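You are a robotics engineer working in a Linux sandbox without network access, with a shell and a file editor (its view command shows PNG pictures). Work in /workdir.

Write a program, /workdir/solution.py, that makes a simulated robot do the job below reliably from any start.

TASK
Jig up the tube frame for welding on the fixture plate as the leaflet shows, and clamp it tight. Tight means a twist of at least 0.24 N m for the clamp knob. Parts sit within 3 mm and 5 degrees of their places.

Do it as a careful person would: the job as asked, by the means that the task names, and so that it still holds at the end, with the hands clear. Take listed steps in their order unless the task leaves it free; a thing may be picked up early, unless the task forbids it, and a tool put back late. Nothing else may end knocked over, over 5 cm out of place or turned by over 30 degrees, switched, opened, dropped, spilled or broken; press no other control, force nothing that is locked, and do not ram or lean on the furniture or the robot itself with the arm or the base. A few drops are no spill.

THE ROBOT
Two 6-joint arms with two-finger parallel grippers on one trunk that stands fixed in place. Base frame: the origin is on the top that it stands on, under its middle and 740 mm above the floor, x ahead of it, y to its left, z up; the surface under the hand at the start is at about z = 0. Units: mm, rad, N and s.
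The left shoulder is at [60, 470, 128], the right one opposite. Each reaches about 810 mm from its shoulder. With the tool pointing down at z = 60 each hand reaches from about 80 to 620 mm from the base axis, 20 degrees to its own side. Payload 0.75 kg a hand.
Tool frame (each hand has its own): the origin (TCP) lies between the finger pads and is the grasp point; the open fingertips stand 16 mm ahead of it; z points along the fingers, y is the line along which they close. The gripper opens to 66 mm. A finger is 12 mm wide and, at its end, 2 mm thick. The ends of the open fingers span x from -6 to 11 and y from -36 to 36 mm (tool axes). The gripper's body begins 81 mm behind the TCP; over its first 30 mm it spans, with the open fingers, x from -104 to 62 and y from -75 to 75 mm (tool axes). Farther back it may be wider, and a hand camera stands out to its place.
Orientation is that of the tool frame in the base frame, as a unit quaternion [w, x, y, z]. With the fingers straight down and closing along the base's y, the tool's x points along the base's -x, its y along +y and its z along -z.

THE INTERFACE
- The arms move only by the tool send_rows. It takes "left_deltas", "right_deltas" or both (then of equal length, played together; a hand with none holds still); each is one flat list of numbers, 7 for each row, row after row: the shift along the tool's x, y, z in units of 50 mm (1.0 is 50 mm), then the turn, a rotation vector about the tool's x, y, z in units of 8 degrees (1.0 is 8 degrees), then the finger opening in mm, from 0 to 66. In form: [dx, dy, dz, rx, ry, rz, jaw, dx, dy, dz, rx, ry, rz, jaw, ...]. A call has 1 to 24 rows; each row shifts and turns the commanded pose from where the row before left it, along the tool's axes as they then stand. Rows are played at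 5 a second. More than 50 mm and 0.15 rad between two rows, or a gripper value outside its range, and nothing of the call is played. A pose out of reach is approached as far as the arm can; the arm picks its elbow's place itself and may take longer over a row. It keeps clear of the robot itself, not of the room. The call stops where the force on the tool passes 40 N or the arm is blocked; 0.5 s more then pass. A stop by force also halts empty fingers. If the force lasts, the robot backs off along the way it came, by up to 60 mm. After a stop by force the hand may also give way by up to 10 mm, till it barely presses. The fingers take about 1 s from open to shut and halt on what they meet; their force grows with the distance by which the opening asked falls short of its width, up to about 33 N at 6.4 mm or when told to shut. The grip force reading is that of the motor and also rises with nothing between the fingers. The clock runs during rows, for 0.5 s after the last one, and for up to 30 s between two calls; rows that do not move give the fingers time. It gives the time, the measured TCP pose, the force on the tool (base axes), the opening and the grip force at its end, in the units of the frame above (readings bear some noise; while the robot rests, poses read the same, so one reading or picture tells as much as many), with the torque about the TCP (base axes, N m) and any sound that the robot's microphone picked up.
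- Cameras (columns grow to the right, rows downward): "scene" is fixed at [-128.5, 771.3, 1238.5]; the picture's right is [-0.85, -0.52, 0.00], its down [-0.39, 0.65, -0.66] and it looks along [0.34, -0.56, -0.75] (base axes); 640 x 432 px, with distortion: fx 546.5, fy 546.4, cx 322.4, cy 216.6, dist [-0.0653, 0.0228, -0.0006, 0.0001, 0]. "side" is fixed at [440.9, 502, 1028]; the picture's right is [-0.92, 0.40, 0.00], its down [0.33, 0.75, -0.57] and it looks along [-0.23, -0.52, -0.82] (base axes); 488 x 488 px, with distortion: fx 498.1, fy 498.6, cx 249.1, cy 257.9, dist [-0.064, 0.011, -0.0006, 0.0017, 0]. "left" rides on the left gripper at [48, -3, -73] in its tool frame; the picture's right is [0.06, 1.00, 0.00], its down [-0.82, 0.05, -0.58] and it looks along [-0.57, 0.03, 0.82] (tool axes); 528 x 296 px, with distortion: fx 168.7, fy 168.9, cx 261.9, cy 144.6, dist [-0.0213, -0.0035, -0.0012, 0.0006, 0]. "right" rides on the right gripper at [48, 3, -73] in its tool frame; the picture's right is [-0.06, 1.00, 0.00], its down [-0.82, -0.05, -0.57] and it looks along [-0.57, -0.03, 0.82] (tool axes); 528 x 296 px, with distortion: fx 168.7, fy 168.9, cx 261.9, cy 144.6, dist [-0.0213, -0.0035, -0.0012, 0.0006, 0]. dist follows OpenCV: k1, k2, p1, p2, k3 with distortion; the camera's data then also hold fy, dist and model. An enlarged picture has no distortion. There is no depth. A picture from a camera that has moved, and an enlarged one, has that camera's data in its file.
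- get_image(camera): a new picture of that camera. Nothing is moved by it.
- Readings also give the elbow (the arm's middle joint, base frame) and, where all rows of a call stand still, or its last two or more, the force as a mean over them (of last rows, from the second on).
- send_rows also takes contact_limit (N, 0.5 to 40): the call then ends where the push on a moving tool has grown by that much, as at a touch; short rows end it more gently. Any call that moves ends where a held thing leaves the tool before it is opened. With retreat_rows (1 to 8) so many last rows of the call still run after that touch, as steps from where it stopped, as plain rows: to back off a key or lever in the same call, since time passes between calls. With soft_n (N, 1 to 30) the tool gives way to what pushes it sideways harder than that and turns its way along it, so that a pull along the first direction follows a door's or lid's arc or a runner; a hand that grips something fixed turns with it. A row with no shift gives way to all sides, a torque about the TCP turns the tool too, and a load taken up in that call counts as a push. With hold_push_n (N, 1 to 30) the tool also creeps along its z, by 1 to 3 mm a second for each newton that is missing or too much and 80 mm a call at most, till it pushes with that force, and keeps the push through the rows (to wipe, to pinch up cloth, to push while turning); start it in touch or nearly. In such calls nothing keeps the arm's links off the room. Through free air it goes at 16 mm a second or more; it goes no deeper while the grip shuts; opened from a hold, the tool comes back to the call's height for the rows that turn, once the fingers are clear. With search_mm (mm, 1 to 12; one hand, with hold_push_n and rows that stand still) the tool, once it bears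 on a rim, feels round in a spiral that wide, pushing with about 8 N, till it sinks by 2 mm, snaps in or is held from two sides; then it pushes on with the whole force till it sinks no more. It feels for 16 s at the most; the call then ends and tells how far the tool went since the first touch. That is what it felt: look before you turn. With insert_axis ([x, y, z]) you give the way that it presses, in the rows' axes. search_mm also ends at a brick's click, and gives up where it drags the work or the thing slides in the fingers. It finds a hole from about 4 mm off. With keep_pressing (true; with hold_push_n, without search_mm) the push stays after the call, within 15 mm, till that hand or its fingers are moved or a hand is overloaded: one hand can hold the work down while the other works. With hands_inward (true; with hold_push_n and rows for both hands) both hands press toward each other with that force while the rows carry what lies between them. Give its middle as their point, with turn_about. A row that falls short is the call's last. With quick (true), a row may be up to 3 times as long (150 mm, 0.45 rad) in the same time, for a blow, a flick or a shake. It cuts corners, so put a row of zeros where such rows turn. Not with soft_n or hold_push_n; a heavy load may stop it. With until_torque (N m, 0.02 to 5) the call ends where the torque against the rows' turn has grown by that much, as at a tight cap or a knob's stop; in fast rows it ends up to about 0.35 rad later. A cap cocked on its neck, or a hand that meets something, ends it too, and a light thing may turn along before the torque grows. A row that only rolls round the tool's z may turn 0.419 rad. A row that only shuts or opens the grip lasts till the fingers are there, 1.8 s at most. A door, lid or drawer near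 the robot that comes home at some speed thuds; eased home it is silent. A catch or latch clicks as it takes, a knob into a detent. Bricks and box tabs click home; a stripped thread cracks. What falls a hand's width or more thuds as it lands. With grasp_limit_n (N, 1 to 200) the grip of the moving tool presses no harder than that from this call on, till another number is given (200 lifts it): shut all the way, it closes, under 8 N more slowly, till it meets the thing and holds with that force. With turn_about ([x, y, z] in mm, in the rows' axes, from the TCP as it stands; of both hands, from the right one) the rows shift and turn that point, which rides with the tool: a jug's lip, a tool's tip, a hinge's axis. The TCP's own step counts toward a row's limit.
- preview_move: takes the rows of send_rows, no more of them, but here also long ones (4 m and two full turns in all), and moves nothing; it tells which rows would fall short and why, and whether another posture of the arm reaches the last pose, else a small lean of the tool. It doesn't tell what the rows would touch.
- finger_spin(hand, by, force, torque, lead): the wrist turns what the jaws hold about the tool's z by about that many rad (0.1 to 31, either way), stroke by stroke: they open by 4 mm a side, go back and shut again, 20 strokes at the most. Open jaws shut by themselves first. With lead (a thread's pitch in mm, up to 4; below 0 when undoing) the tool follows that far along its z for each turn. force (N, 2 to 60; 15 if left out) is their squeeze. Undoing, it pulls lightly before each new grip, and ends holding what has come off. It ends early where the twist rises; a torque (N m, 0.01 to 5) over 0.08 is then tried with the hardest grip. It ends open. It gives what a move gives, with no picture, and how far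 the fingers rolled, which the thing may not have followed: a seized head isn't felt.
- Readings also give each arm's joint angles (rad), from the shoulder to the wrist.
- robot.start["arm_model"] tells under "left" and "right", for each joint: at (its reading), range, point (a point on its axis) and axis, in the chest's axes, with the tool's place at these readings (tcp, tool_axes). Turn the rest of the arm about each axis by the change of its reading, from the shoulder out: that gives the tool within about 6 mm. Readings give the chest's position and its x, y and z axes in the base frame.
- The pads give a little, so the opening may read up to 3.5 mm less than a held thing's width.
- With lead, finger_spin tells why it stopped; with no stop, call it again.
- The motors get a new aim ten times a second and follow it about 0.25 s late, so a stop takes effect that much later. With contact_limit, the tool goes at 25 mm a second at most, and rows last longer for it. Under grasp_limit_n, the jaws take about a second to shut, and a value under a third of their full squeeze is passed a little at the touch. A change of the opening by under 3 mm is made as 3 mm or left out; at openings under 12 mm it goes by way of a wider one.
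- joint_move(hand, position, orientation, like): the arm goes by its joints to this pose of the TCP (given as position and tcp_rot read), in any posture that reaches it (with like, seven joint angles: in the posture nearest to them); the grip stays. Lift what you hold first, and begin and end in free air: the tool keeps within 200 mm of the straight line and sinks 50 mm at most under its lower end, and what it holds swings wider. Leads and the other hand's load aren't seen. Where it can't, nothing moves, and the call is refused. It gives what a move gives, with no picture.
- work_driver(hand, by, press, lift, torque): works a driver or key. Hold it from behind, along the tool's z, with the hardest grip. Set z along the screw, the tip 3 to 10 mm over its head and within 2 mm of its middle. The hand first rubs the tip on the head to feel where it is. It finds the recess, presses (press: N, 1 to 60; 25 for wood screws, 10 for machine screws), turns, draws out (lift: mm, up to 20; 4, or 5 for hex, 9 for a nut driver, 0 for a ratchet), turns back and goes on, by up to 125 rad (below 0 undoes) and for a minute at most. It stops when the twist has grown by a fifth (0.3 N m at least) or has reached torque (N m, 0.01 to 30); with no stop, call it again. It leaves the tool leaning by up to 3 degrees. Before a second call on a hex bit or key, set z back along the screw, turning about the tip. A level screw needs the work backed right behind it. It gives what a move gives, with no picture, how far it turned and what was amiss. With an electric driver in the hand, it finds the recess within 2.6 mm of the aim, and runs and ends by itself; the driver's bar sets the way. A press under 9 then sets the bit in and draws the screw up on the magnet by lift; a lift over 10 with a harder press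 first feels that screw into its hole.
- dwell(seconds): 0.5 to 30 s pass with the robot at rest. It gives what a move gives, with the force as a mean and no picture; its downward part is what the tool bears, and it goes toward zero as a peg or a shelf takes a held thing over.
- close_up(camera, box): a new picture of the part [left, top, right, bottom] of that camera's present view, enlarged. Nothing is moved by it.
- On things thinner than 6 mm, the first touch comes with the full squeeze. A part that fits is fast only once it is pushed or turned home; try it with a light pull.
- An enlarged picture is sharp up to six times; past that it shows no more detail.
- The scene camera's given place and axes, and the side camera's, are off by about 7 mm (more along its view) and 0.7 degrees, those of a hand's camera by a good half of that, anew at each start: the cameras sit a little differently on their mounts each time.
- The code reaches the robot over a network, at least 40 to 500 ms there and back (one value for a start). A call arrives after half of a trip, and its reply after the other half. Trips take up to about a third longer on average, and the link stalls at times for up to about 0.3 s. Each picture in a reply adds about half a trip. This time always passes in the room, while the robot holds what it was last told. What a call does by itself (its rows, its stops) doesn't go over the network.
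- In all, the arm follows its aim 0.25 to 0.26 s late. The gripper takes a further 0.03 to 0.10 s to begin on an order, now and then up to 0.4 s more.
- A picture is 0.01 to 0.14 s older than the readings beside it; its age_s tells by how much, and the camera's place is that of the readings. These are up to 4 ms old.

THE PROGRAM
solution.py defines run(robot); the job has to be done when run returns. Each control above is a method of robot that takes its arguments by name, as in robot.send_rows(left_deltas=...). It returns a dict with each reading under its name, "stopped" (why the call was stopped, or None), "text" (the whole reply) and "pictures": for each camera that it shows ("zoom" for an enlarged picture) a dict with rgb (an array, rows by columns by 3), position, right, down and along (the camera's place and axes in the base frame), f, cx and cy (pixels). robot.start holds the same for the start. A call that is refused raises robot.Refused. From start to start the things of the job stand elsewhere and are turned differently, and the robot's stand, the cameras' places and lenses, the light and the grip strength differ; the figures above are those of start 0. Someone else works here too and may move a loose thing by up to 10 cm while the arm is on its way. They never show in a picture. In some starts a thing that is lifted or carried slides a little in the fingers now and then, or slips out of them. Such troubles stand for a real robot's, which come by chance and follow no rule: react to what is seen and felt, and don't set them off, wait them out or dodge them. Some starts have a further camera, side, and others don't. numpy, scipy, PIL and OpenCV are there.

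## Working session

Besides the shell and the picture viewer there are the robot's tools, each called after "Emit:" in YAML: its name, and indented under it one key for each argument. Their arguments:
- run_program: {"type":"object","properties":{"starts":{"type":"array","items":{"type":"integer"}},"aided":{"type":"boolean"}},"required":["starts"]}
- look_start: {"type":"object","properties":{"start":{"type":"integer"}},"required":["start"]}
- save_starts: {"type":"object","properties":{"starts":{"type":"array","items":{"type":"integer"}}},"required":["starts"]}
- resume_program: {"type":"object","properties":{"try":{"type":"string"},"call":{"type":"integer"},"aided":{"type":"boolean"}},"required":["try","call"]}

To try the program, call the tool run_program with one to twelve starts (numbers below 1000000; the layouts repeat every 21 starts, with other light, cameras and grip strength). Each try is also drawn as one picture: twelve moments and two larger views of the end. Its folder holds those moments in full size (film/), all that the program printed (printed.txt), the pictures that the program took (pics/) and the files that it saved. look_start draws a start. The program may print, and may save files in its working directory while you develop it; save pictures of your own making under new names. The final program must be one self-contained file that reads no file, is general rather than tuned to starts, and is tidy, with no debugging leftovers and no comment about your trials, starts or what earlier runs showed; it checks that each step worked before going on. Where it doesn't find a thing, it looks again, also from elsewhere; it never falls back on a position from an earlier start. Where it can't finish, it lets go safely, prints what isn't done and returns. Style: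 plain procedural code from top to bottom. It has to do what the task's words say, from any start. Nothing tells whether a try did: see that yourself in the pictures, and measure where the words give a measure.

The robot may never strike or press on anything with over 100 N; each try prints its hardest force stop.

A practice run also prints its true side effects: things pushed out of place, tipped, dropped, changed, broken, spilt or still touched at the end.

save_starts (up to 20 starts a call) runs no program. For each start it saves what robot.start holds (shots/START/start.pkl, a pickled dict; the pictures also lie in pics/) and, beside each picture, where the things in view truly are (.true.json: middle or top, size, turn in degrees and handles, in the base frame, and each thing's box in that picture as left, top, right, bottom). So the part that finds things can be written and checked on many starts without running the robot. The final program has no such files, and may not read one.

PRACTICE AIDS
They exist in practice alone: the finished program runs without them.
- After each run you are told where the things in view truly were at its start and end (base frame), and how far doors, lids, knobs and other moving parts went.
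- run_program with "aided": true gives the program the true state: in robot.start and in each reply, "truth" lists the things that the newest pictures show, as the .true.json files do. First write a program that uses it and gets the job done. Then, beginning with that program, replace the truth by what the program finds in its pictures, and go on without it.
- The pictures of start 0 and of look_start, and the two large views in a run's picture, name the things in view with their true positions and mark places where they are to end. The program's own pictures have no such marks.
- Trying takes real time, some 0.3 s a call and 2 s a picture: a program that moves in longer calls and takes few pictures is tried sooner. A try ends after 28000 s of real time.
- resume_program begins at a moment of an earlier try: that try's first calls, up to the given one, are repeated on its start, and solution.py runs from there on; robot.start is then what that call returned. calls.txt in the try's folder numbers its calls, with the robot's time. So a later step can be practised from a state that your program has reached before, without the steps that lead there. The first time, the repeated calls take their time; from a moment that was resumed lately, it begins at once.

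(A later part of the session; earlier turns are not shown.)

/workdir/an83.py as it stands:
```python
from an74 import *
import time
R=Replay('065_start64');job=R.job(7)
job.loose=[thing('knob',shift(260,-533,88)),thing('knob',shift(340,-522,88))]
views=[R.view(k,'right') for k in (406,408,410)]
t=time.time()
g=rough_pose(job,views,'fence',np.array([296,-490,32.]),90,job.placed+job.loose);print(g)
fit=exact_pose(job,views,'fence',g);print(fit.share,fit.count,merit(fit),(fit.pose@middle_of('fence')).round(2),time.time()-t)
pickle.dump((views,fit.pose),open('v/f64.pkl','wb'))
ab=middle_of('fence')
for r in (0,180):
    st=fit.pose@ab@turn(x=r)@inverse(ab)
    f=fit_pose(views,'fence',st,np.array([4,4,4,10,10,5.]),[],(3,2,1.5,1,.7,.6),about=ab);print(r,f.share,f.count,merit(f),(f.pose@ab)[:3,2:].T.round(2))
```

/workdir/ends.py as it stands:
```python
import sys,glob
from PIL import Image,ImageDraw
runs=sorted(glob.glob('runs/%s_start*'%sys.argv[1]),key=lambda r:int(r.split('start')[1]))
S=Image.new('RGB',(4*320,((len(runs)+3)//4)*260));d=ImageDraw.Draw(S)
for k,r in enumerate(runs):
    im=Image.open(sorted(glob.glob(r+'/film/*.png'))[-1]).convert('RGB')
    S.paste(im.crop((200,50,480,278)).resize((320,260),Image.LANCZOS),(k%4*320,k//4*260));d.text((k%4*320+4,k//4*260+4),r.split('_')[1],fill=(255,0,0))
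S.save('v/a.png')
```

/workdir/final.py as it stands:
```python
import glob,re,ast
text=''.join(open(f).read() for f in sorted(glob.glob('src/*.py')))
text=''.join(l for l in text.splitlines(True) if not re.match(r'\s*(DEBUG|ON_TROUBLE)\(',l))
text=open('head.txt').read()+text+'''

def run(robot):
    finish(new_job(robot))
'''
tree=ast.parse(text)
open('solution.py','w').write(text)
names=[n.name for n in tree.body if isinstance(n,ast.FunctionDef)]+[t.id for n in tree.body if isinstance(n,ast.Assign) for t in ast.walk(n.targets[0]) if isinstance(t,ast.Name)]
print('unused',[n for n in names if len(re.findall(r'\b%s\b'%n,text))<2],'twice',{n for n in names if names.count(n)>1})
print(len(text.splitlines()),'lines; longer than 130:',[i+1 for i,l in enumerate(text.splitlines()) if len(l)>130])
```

Emit:
resume_program:
  try: "065_start64"
  call: 362

```text
start 64: the program crashed; ended at 648 s after 0 calls; force stops 0; side effects: none; picture: runs/068_start64/film.png
truly, at the start (base frame, mm): round stop middle [407.0, -391.0, 23.0], turned -82.0 degrees; round stop middle [415.0, -448.0, 23.0], turned -82.0 degrees; round stop middle [423.0, -504.0, 23.0], turned -82.0 degrees; round stop middle [462.0, -384.0, 23.0], turned -82.0 degrees; round stop middle [469.0, -440.0, 23.0], turned -82.0 degrees; round stop middle [477.0, -497.0, 23.0], turned -82.0 degrees; fence bar middle [288.0, -408.0, 20.0], turned -82.0 degrees; fence bar middle [296.0, -464.0, 20.0], turned -82.0 degrees; long tube middle [303.0, 2.0, 13.0], turned 0.0 degrees; long tube middle [290.0, 56.0, 13.0], turned -3.0 degrees; short tube middle [150.0, 113.0, 13.0], turned 2.0 degrees; short tube middle [432.0, 149.0, 13.0], turned -21.0 degrees; short tube middle [233.0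, 188.0, 13.0], turned -12.0 degrees; clamp strap middle [465.0, -31.0, 5.0], turned -83.0 degrees; clamp strap middle [491.0, -219.0, 5.0], turned -86.0 degrees; clamp knob middle [260.0, -533.0, 41.0], turned -82.0 degrees
truly, at the end (base frame, mm): round stop middle [400.0, -124.0, 35.0], turned -81.0 degrees; round stop middle [200.0, -125.0, 35.0], turned -124.0 degrees; round stop middle [401.0, -274.0, 35.0], turned 102.0 degrees; round stop middle [350.0, -225.0, 35.0], turned -81.0 degrees; round stop middle [250.0, -175.0, 35.0], turned -81.0 degrees; round stop middle [200.0, -275.0, 35.0], turned -81.0 degrees; fence bar middle [300.0, -75.0, 32.0], turned -90.0 degrees; fence bar middle [297.0, -485.0, 32.0], turned -81.0 degrees; long tube middle [303.0, 2.0, 13.0], turned 0.0 degrees; long tube middle [290.0, 56.0, 13.0], turned -3.0 degrees; short tube middle [150.0, 113.0, 13.0], turned 2.0 degrees; short tube middle [432.0, 149.0, 13.0], turned -21.0 degrees; short tube middle [233.0, 188.0, 13.0], turned -12.0 degrees; clamp strap middle [465.0, -31.0, 5.0], turned -83.0 degrees; clamp strap middle [491.0, -219.0, 5.0], turned -86.0 degrees; clamp knob middle [261.0, -533.0, 41.0], turned -82.0 degrees
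Traceback (most recent call last):
  File "solution.py", line 1983, in run
    finish(new_job(robot))
           ~~~~~~~^^^^^^^
  File "solution.py", line 1978, in new_job
    return SimpleNamespace(left=make_arm(robot, "left"), right=make_arm(robot, "right"), plate=None, fixed=[], loose=[],
                                ~~~~~~~~^^^^^^^^^^^^^^^
  File "solution.py", line 131, in make_arm
    arm.lens = view_of(robot.start["pictures"][name])
                       ~~~~~~~~~~~~~~~~~~~~~~~^^^^^^
KeyError: 'left'
```

```bash
cd /workdir && cat src/*.py > core.py && head -9 an83.py | grep -v "pickle.dump" > an88.py && tail -3 an88.py && timeout 100 python3 an88.py; python3 final.py; cp solution.py final_061.py; cp -r src src_061
```

```text
t=time.time()
g=rough_pose(job,views,'fence',np.array([296,-490,32.]),90,job.placed+job.loose);print(g)
fit=exact_pose(job,views,'fence',g);print(fit.share,fit.count,merit(fit),(fit.pose@middle_of('fence')).round(2),time.time()-t)
[ 297.8  -487.69   24.39   10.49   -8.54]
0.6015452538631346 545 400.6002400480413 [[   0.99   -0.01    0.12  297.69]
 [   0.12    0.     -0.99 -488.43]
 [   0.01    1.      0.01   32.49]
 [   0.      0.      0.      1.  ]] 49.8734655380249
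unused ['run'] twice set()
1983 lines; longer than 130: []
```

Emit:
run_program:
  starts: [76,77,78,79,80,81,82,83,84,85]

```text
start 76: the program ran to its end; ended at 970 s after 678 calls; force stops 0; side effects: none; picture: runs/069_start76/film.png
truly, at the start (base frame, mm): round stop middle [391.0, -400.0, 23.0], turned -81.0 degrees; round stop middle [401.0, -456.0, 23.0], turned -81.0 degrees; round stop middle [410.0, -512.0, 23.0], turned -81.0 degrees; round stop middle [445.0, -391.0, 23.0], turned -81.0 degrees; round stop middle [455.0, -447.0, 23.0], turned -81.0 degrees; round stop middle [464.0, -503.0, 23.0], turned -81.0 degrees; fence bar middle [273.0, -420.0, 20.0], turned -81.0 degrees; fence bar middle [282.0, -476.0, 20.0], turned -81.0 degrees; long tube middle [181.0, -20.0, 13.0], turned 11.0 degrees; long tube middle [293.0, 57.0, 13.0], turned 4.0 degrees; short tube middle [258.0, 112.0, 13.0], turned -4.0 degrees; short tube middle [490.0, 90.0, 13.0], turned -4.0 degrees; short tube middle [328.0, 178.0, 13.0], turned -5.0 degrees; clamp strap middle [467.0, -45.0, 5.0], turned -77.0 degrees; clamp strap middle [479.0, -248.0, 5.0], turned -85.0 degrees; clamp knob middle [248.0, -545.0, 41.0], turned -81.0 degrees
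truly, at the end (base frame, mm): round stop middle [200.0, -125.0, 35.0], turned -80.0 degrees; round stop middle [251.0, -175.0, 35.0], turned -79.0 degrees; round stop middle [200.0, -275.0, 35.0], turned -81.0 degrees; round stop middle [400.0, -125.0, 35.0], turned -79.0 degrees; round stop middle [350.0, -225.0, 35.0], turned -78.0 degrees; round stop middle [401.0, -275.0, 35.0], turned -79.0 degrees; fence bar middle [300.0, -75.0, 32.0], turned -90.0 degrees; fence bar middle [300.0, -325.0, 32.0], turned -90.0 degrees; long tube middle [376.0, -199.0, 45.0], turned -90.0 degrees; long tube middle [225.0, -199.0, 45.0], turned 90.0 degrees; short tube middle [300.0, -300.0, 45.0], turned 0.0 degrees; short tube middle [300.0, -200.0, 45.0], turned 0.0 degrees; short tube middle [302.0, -99.0, 45.0], turned 0.0 degrees; clamp strap middle [300.0, -125.0, 62.0], turned 0.0 degrees; clamp strap middle [299.0, -275.0, 62.0], turned 180.0 degrees; clamp knob middle [300.0, -275.0, 60.0], turned -102.0 degrees
The frame is jigged up and clamped.

start 77: the program ran to its end; ended at 1153 s after 705 calls; force stops 0; side effects: none; picture: runs/069_start77/film.png
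truly, at the start (base frame, mm): round stop middle [412.0, -417.0, 23.0], turned -89.0 degrees; round stop middle [414.0, -474.0, 23.0], turned -89.0 degrees; round stop middle [415.0, -531.0, 23.0], turned -89.0 degrees; round stop middle [467.0, -416.0, 23.0], turned -89.0 degrees; round stop middle [469.0, -473.0, 23.0], turned -89.0 degrees; round stop middle [470.0, -530.0, 23.0], turned -89.0 degrees; fence bar middle [292.0, -420.0, 20.0], turned -89.0 degrees; fence bar middle [294.0, -477.0, 20.0], turned -89.0 degrees; long tube middle [225.0, -3.0, 13.0], turned -4.0 degrees; long tube middle [287.0, 54.0, 13.0], turned 2.0 degrees; short tube middle [217.0, 120.0, 13.0], turned -1.0 degrees; short tube middle [402.0, 139.0, 13.0], turned -29.0 degrees; short tube middle [224.0, 196.0, 13.0], turned -6.0 degrees; clamp strap middle [486.0, -59.0, 5.0], turned -80.0 degrees; clamp strap middle [479.0, -258.0, 5.0], turned -101.0 degrees; clamp knob middle [250.0, -541.0, 41.0], turned -89.0 degrees
truly, at the end (base frame, mm): round stop middle [400.0, -125.0, 35.0], turned -85.0 degrees; round stop middle [250.0, -175.0, 35.0], turned -88.0 degrees; round stop middle [400.0, -275.0, 35.0], turned -89.0 degrees; round stop middle [200.0, -125.0, 35.0], turned -89.0 degrees; round stop middle [350.0, -225.0, 35.0], turned -79.0 degrees; round stop middle [200.0, -275.0, 35.0], turned -89.0 degrees; fence bar middle [300.0, -75.0, 32.0], turned -90.0 degrees; fence bar middle [300.0, -325.0, 32.0], turned -90.0 degrees; long tube middle [376.0, -199.0, 45.0], turned -90.0 degrees; long tube middle [225.0, -199.0, 45.0], turned 91.0 degrees; short tube middle [302.0, -301.0, 45.0], turned 0.0 degrees; short tube middle [300.0, -199.0, 45.0], turned 0.0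 degrees; short tube middle [301.0, -99.0, 45.0], turned 0.0 degrees; clamp strap middle [300.0, -125.0, 62.0], turned 0.0 degrees; clamp strap middle [300.0, -274.0, 62.0], turned 180.0 degrees; clamp knob middle [300.0, -275.0, 60.0], turned -109.0 degrees
The frame is jigged up and clamped.

start 78: the program ran to its end; ended at 1035 s after 680 calls; force stops 0; side effects: none; picture: runs/069_start78/film.png
truly, at the start (base frame, mm): round stop middle [375.0, -418.0, 23.0], turned -94.0 degrees; round stop middle [371.0, -475.0, 23.0], turned -94.0 degrees; round stop middle [366.0, -532.0, 23.0], turned -94.0 degrees; round stop middle [430.0, -422.0, 23.0], turned -94.0 degrees; round stop middle [425.0, -479.0, 23.0], turned -94.0 degrees; round stop middle [421.0, -536.0, 23.0], turned -94.0 degrees; fence bar middle [255.0, -409.0, 20.0], turned -94.0 degrees; fence bar middle [251.0, -466.0, 20.0], turned -94.0 degrees; long tube middle [278.0, -4.0, 13.0], turned 7.0 degrees; long tube middle [280.0, 61.0, 13.0], turned -1.0 degrees; short tube middle [222.0, 121.0, 13.0], turned 1.0 degrees; short tube middle [389.0, 133.0, 13.0], turned 27.0 degrees; short tube middle [169.0, 176.0, 13.0], turned 2.0 degrees; clamp strap middle [475.0, -49.0, 5.0], turned -81.0 degrees; clamp strap middle [495.0, -296.0, 5.0], turned -89.0 degrees; clamp knob middle [201.0, -526.0, 41.0], turned -94.0 degrees
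truly, at the end (base frame, mm): round stop middle [400.0, -125.0, 35.0], turned -95.0 degrees; round stop middle [250.0, -175.0, 35.0], turned -95.0 degrees; round stop middle [400.0, -275.0, 35.0], turned -94.0 degrees; round stop middle [200.0, -125.0, 35.0], turned -95.0 degrees; round stop middle [350.0, -225.0, 35.0], turned -98.0 degrees; round stop middle [200.0, -275.0, 35.0], turned -94.0 degrees; fence bar middle [300.0, -75.0, 32.0], turned -90.0 degrees; fence bar middle [300.0, -325.0, 32.0], turned -90.0 degrees; long tube middle [376.0, -199.0, 45.0], turned 90.0 degrees; long tube middle [225.0, -201.0, 45.0], turned -89.0 degrees; short tube middle [301.0, -300.0, 45.0], turned 0.0 degrees; short tube middle [302.0, -199.0, 45.0], turned 0.0 degrees; short tube middle [301.0, -99.0, 45.0], turned 0.0 degrees; clamp strap middle [301.0, -274.0, 62.0], turned -180.0 degrees; clamp strap middle [300.0, -125.0, 62.0], turned 180.0 degrees; clamp knob middle [300.0, -275.0, 60.0], turned -53.0 degrees
The frame is jigged up and clamped.

start 79: the program ran to its end; ended at 1078 s after 718 calls; force stops 0; side effects: none; picture: runs/069_start79/film.png
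truly, at the start (base frame, mm): round stop middle [418.0, -402.0, 23.0], turned -85.0 degrees; round stop middle [424.0, -459.0, 23.0], turned -85.0 degrees; round stop middle [429.0, -516.0, 23.0], turned -85.0 degrees; round stop middle [473.0, -397.0, 23.0], turned -85.0 degrees; round stop middle [478.0, -454.0, 23.0], turned -85.0 degrees; round stop middle [484.0, -511.0, 23.0], turned -85.0 degrees; fence bar middle [299.0, -413.0, 20.0], turned -85.0 degrees; fence bar middle [304.0, -470.0, 20.0], turned -85.0 degrees; long tube middle [213.0, -13.0, 13.0], turned 8.0 degrees; long tube middle [287.0, 51.0, 13.0], turned -1.0 degrees; short tube middle [204.0, 114.0, 13.0], turned -6.0 degrees; short tube middle [421.0, 135.0, 13.0], turned -19.0 degrees; short tube middle [175.0, 174.0, 13.0], turned 2.0 degrees; clamp strap middle [494.0, -39.0, 5.0], turned -86.0 degrees; clamp strap middle [497.0, -243.0, 5.0], turned -93.0 degrees; clamp knob middle [265.0, -537.0, 41.0], turned -85.0 degrees
truly, at the end (base frame, mm): round stop middle [400.0, -125.0, 35.0], turned -84.0 degrees; round stop middle [250.0, -175.0, 35.0], turned -84.0 degrees; round stop middle [400.0, -275.0, 35.0], turned -84.0 degrees; round stop middle [200.0, -125.0, 35.0], turned -78.0 degrees; round stop middle [350.0, -225.0, 35.0], turned -84.0 degrees; round stop middle [200.0, -275.0, 35.0], turned -84.0 degrees; fence bar middle [300.0, -75.0, 32.0], turned -90.0 degrees; fence bar middle [300.0, -325.0, 32.0], turned -90.0 degrees; long tube middle [376.0, -199.0, 45.0], turned 90.0 degrees; long tube middle [224.0, -201.0, 45.0], turned -90.0 degrees; short tube middle [300.0, -301.0, 45.0], turned 0.0 degrees; short tube middle [300.0, -199.0, 45.0], turned 0.0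 degrees; short tube middle [302.0, -99.0, 45.0], turned 0.0 degrees; clamp strap middle [301.0, -125.0, 62.0], turned 0.0 degrees; clamp strap middle [300.0, -275.0, 62.0], turned -180.0 degrees; clamp knob middle [300.0, -275.0, 60.0], turned -97.0 degrees
Mishap: the fingers missed the short tube.
The frame is jigged up and clamped.

start 80: the program ran to its end; ended at 1117 s after 693 calls; force stops 0; side effects: none; picture: runs/069_start80/film.png
truly, at the start (base frame, mm): round stop middle [398.0, -403.0, 23.0], turned -88.0 degrees; round stop middle [400.0, -460.0, 23.0], turned -88.0 degrees; round stop middle [402.0, -517.0, 23.0], turned -88.0 degrees; round stop middle [452.0, -401.0, 23.0], turned -88.0 degrees; round stop middle [455.0, -458.0, 23.0], turned -88.0 degrees; round stop middle [457.0, -515.0, 23.0], turned -88.0 degrees; fence bar middle [278.0, -407.0, 20.0], turned -88.0 degrees; fence bar middle [280.0, -464.0, 20.0], turned -88.0 degrees; long tube middle [304.0, -11.0, 13.0], turned -2.0 degrees; long tube middle [275.0, 54.0, 13.0], turned -2.0 degrees; short tube middle [213.0, 114.0, 13.0], turned 3.0 degrees; short tube middle [496.0, 77.0, 13.0], turned -13.0 degrees; short tube middle [342.0, 210.0, 13.0], turned -22.0 degrees; clamp strap middle [458.0, -49.0, 5.0], turned -90.0 degrees; clamp strap middle [481.0, -273.0, 5.0], turned -85.0 degrees; clamp knob middle [237.0, -529.0, 41.0], turned -88.0 degrees
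truly, at the end (base frame, mm): round stop middle [400.0, -125.0, 35.0], turned -87.0 degrees; round stop middle [250.0, -175.0, 35.0], turned -87.0 degrees; round stop middle [400.0, -275.0, 35.0], turned -87.0 degrees; round stop middle [200.0, -125.0, 35.0], turned -86.0 degrees; round stop middle [350.0, -225.0, 35.0], turned -79.0 degrees; round stop middle [200.0, -275.0, 35.0], turned -87.0 degrees; fence bar middle [300.0, -75.0, 32.0], turned -90.0 degrees; fence bar middle [300.0, -325.0, 32.0], turned -90.0 degrees; long tube middle [376.0, -200.0, 45.0], turned -90.0 degrees; long tube middle [225.0, -199.0, 45.0], turned -89.0 degrees; short tube middle [301.0, -301.0, 45.0], turned 0.0 degrees; short tube middle [300.0, -200.0, 45.0], turned 0.0 degrees; short tube middle [300.0, -99.0, 45.0], turned 0.0 degrees; clamp strap middle [300.0, -124.0, 62.0], turned 0.0 degrees; clamp strap middle [300.0, -274.0, 62.0], turned 180.0 degrees; clamp knob middle [300.0, -275.0, 60.0], turned -105.0 degrees
The frame is jigged up and clamped.

start 81: the program ran to its end; ended at 1143 s after 704 calls; force stops 0; side effects: none; picture: runs/069_start81/film.png
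truly, at the start (base frame, mm): round stop middle [419.0, -427.0, 23.0], turned -92.0 degrees; round stop middle [417.0, -484.0, 23.0], turned -92.0 degrees; round stop middle [415.0, -541.0, 23.0], turned -92.0 degrees; round stop middle [474.0, -429.0, 23.0], turned -92.0 degrees; round stop middle [472.0, -486.0, 23.0], turned -92.0 degrees; round stop middle [470.0, -543.0, 23.0], turned -92.0 degrees; fence bar middle [299.0, -423.0, 20.0], turned -92.0 degrees; fence bar middle [297.0, -480.0, 20.0], turned -92.0 degrees; long tube middle [250.0, -1.0, 13.0], turned 1.0 degrees; long tube middle [313.0, 48.0, 13.0], turned 2.0 degrees; short tube middle [155.0, 109.0, 13.0], turned 6.0 degrees; short tube middle [401.0, 135.0, 13.0], turned -1.0 degrees; short tube middle [210.0, 200.0, 13.0], turned 12.0 degrees; clamp strap middle [454.0, -37.0, 5.0], turned -89.0 degrees; clamp strap middle [480.0, -251.0, 5.0], turned -98.0 degrees; clamp knob middle [250.0, -541.0, 41.0], turned -92.0 degrees
truly, at the end (base frame, mm): round stop middle [400.0, -125.0, 35.0], turned -96.0 degrees; round stop middle [250.0, -175.0, 35.0], turned -94.0 degrees; round stop middle [400.0, -275.0, 35.0], turned -94.0 degrees; round stop middle [200.0, -125.0, 35.0], turned -93.0 degrees; round stop middle [350.0, -225.0, 35.0], turned -93.0 degrees; round stop middle [200.0, -275.0, 35.0], turned -93.0 degrees; fence bar middle [300.0, -75.0, 32.0], turned -90.0 degrees; fence bar middle [300.0, -325.0, 32.0], turned -90.0 degrees; long tube middle [376.0, -199.0, 45.0], turned 90.0 degrees; long tube middle [225.0, -199.0, 45.0], turned 90.0 degrees; short tube middle [301.0, -300.0, 45.0], turned 1.0 degrees; short tube middle [300.0, -200.0, 45.0], turned 0.0 degrees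; short tube middle [301.0, -99.0, 45.0], turned 0.0 degrees; clamp strap middle [301.0, -126.0, 62.0], turned 0.0 degrees; clamp strap middle [300.0, -275.0, 62.0], turned 180.0 degrees; clamp knob middle [300.0, -125.0, 60.0], turned -95.0 degrees
Mishap: the long tube slipped out of the fingers.
The frame is jigged up and clamped.

start 82: the program ran to its end; ended at 1202 s after 779 calls; force stops 0; side effects: none; picture: runs/069_start82/film.png
truly, at the start (base frame, mm): round stop middle [377.0, -400.0, 23.0], turned -87.0 degrees; round stop middle [380.0, -457.0, 23.0], turned -87.0 degrees; round stop middle [382.0, -514.0, 23.0], turned -87.0 degrees; round stop middle [432.0, -398.0, 23.0], turned -87.0 degrees; round stop middle [435.0, -455.0, 23.0], turned -87.0 degrees; round stop middle [437.0, -512.0, 23.0], turned -87.0 degrees; fence bar middle [257.0, -406.0, 20.0], turned -87.0 degrees; fence bar middle [260.0, -463.0, 20.0], turned -87.0 degrees; long tube middle [295.0, -5.0, 13.0], turned 0.0 degrees; long tube middle [270.0, 49.0, 13.0], turned 6.0 degrees; short tube middle [231.0, 111.0, 13.0], turned -8.0 degrees; short tube middle [454.0, 138.0, 13.0], turned 27.0 degrees; short tube middle [341.0, 213.0, 13.0], turned 5.0 degrees; clamp strap middle [456.0, -24.0, 5.0], turned -87.0 degrees; clamp strap middle [474.0, -213.0, 5.0], turned -90.0 degrees; clamp knob middle [218.0, -528.0, 41.0], turned -87.0 degrees
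truly, at the end (base frame, mm): round stop middle [200.0, -125.0, 35.0], turned -80.0 degrees; round stop middle [250.0, -175.0, 35.0], turned -89.0 degrees; round stop middle [200.0, -275.0, 35.0], turned -88.0 degrees; round stop middle [400.0, -125.0, 35.0], turned -88.0 degrees; round stop middle [350.0, -225.0, 35.0], turned -88.0 degrees; round stop middle [400.0, -275.0, 35.0], turned -88.0 degrees; fence bar middle [300.0, -75.0, 32.0], turned -90.0 degrees; fence bar middle [300.0, -325.0, 32.0], turned -90.0 degrees; long tube middle [376.0, -199.0, 45.0], turned 90.0 degrees; long tube middle [225.0, -200.0, 45.0], turned 91.0 degrees; short tube middle [301.0, -301.0, 45.0], turned 0.0 degrees; short tube middle [302.0, -99.0, 45.0], turned 0.0 degrees; short tube middle [301.0, -199.0, 45.0], turned 1.0 degrees; clamp strap middle [300.0, -124.0, 62.0], turned 0.0 degrees; clamp strap middle [300.0, -275.0, 62.0], turned -180.0 degrees; clamp knob middle [300.0, -275.0, 60.0], turned -127.0 degrees
Mishap: the stop slipped out of the fingers.
Mishap: the fence slipped out of the fingers.
Mishap: the short tube slipped out of the fingers.
The frame is jigged up and clamped.

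start 83: the program ran to its end; ended at 1068 s after 699 calls; force stops 0; side effects: none; picture: runs/069_start83/film.png
truly, at the start (base frame, mm): round stop middle [404.0, -407.0, 23.0], turned -93.0 degrees; round stop middle [401.0, -464.0, 23.0], turned -93.0 degrees; round stop middle [398.0, -521.0, 23.0], turned -93.0 degrees; round stop middle [459.0, -410.0, 23.0], turned -93.0 degrees; round stop middle [456.0, -467.0, 23.0], turned -93.0 degrees; round stop middle [452.0, -524.0, 23.0], turned -93.0 degrees; fence bar middle [284.0, -401.0, 20.0], turned -93.0 degrees; fence bar middle [281.0, -457.0, 20.0], turned -93.0 degrees; long tube middle [316.0, 5.0, 13.0], turned 0.0 degrees; long tube middle [281.0, 61.0, 13.0], turned 0.0 degrees; short tube middle [245.0, 112.0, 13.0], turned 2.0 degrees; short tube middle [464.0, 123.0, 13.0], turned -15.0 degrees; short tube middle [234.0, 172.0, 13.0], turned 3.0 degrees; clamp strap middle [475.0, -20.0, 5.0], turned -90.0 degrees; clamp strap middle [464.0, -247.0, 5.0], turned -86.0 degrees; clamp knob middle [232.0, -518.0, 41.0], turned -93.0 degrees
truly, at the end (base frame, mm): round stop middle [400.0, -125.0, 35.0], turned -94.0 degrees; round stop middle [250.0, -175.0, 35.0], turned -94.0 degrees; round stop middle [400.0, -275.0, 35.0], turned -94.0 degrees; round stop middle [200.0, -125.0, 35.0], turned -95.0 degrees; round stop middle [350.0, -225.0, 35.0], turned -100.0 degrees; round stop middle [200.0, -275.0, 35.0], turned -94.0 degrees; fence bar middle [300.0, -75.0, 32.0], turned -90.0 degrees; fence bar middle [300.0, -325.0, 32.0], turned -90.0 degrees; long tube middle [376.0, -199.0, 45.0], turned -90.0 degrees; long tube middle [225.0, -199.0, 45.0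], turned 90.0 degrees; short tube middle [302.0, -300.0, 45.0], turned 0.0 degrees; short tube middle [301.0, -199.0, 45.0], turned 0.0 degrees; short tube middle [300.0, -102.0, 45.0], turned 1.0 degrees; clamp strap middle [300.0, -125.0, 62.0], turned 0.0 degrees; clamp strap middle [300.0, -276.0, 62.0], turned 180.0 degrees; clamp knob middle [300.0, -275.0, 60.0], turned -94.0 degrees
Mishap: something is in the way of the fingers.
The frame is jigged up and clamped.

start 84: the program ran to its end; ended at 1204 s after 726 calls; force stops 0; side effects: none; picture: runs/069_start84/film.png
truly, at the start (base frame, mm): round stop middle [419.0, -424.0, 23.0], turned -91.0 degrees; round stop middle [418.0, -481.0, 23.0], turned -91.0 degrees; round stop middle [416.0, -538.0, 23.0], turned -91.0 degrees; round stop middle [474.0, -426.0, 23.0], turned -91.0 degrees; round stop middle [473.0, -482.0, 23.0], turned -91.0 degrees; round stop middle [471.0, -539.0, 23.0], turned -91.0 degrees; fence bar middle [299.0, -421.0, 20.0], turned -91.0 degrees; fence bar middle [298.0, -478.0, 20.0], turned -91.0 degrees; long tube middle [295.0, -5.0, 13.0], turned 0.0 degrees; long tube middle [223.0, 57.0, 13.0], turned -2.0 degrees; short tube middle [238.0, 118.0, 13.0], turned -3.0 degrees; short tube middle [391.0, 150.0, 13.0], turned 33.0 degrees; short tube middle [166.0, 172.0, 13.0], turned 6.0 degrees; clamp strap middle [453.0, -17.0, 5.0], turned -79.0 degrees; clamp strap middle [466.0, -264.0, 5.0], turned -99.0 degrees; clamp knob middle [251.0, -540.0, 41.0], turned -91.0 degrees
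truly, at the end (base frame, mm): round stop middle [400.0, -125.0, 35.0], turned -91.0 degrees; round stop middle [250.0, -175.0, 35.0], turned -92.0 degrees; round stop middle [400.0, -275.0, 35.0], turned -93.0 degrees; round stop middle [200.0, -125.0, 35.0], turned -96.0 degrees; round stop middle [350.0, -225.0, 35.0], turned -92.0 degrees; round stop middle [200.0, -275.0, 35.0], turned -91.0 degrees; fence bar middle [300.0, -75.0, 32.0], turned -90.0 degrees; fence bar middle [300.0, -325.0, 32.0], turned -90.0 degrees; long tube middle [376.0, -199.0, 45.0], turned 90.0 degrees; long tube middle [225.0, -199.0, 45.0], turned -90.0 degrees; short tube middle [300.0, -301.0, 45.0], turned 0.0 degrees; short tube middle [300.0, -199.0, 45.0], turned 0.0 degrees; short tube middle [300.0, -99.0, 45.0], turned 0.0 degrees; clamp strap middle [300.0, -126.0, 62.0], turned 0.0 degrees; clamp strap middle [300.0, -275.0, 62.0], turned -180.0 degrees; clamp knob middle [300.0, -275.0, 60.0], turned -138.0 degrees
Mishap: the fence slipped out of the fingers.
The frame is jigged up and clamped.

start 85: the program ran to its end; ended at 1057 s after 680 calls; force stops 0; side effects: none; picture: runs/069_start85/film.png
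truly, at the start (base frame, mm): round stop middle [407.0, -391.0, 23.0], turned -82.0 degrees; round stop middle [415.0, -448.0, 23.0], turned -82.0 degrees; round stop middle [422.0, -504.0, 23.0], turned -82.0 degrees; round stop middle [461.0, -384.0, 23.0], turned -82.0 degrees; round stop middle [469.0, -440.0, 23.0], turned -82.0 degrees; round stop middle [477.0, -497.0, 23.0], turned -82.0 degrees; fence bar middle [288.0, -408.0, 20.0], turned -82.0 degrees; fence bar middle [296.0, -464.0, 20.0], turned -82.0 degrees; long tube middle [303.0, 2.0, 13.0], turned 0.0 degrees; long tube middle [290.0, 56.0, 13.0], turned -3.0 degrees; short tube middle [150.0, 113.0, 13.0], turned 2.0 degrees; short tube middle [432.0, 149.0, 13.0], turned -21.0 degrees; short tube middle [234.0, 188.0, 13.0], turned -12.0 degrees; clamp strap middle [465.0, -32.0, 5.0], turned -83.0 degrees; clamp strap middle [490.0, -219.0, 5.0], turned -86.0 degrees; clamp knob middle [260.0, -533.0, 41.0], turned -82.0 degrees
truly, at the end (base frame, mm): round stop middle [200.0, -125.0, 35.0], turned -81.0 degrees; round stop middle [250.0, -175.0, 35.0], turned -81.0 degrees; round stop middle [400.0, -275.0, 35.0], turned -80.0 degrees; round stop middle [400.0, -125.0, 35.0], turned -79.0 degrees; round stop middle [350.0, -225.0, 35.0], turned -79.0 degrees; round stop middle [200.0, -275.0, 35.0], turned -111.0 degrees; fence bar middle [300.0, -75.0, 32.0], turned -90.0 degrees; fence bar middle [300.0, -325.0, 32.0], turned -90.0 degrees; long tube middle [376.0, -199.0, 45.0], turned 90.0 degrees; long tube middle [225.0, -201.0, 45.0], turned -90.0 degrees; short tube middle [300.0, -200.0, 45.0], turned 0.0 degrees; short tube middle [301.0, -301.0, 45.0], turned 0.0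 degrees; short tube middle [302.0, -99.0, 45.0], turned 0.0 degrees; clamp strap middle [300.0, -125.0, 62.0], turned 0.0 degrees; clamp strap middle [301.0, -276.0, 62.0], turned 180.0 degrees; clamp knob middle [300.0, -275.0, 60.0], turned -111.0 degrees
The frame is jigged up and clamped.
```

```bash
cd /workdir && python3 ends.py 069; cmp solution.py runs/069_start85/solution.py && echo "solution.py is the tested file"
```

```text
solution.py is the tested file
```

View /workdir/v/a.png

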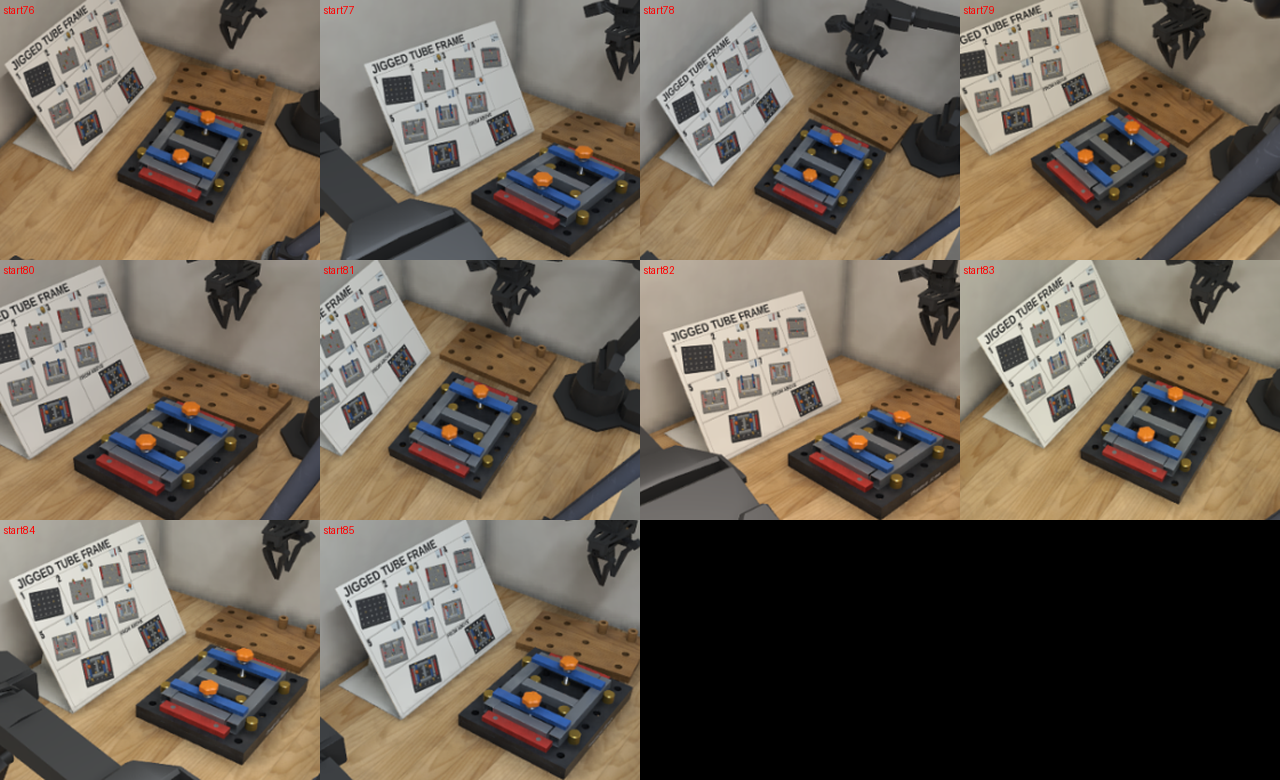

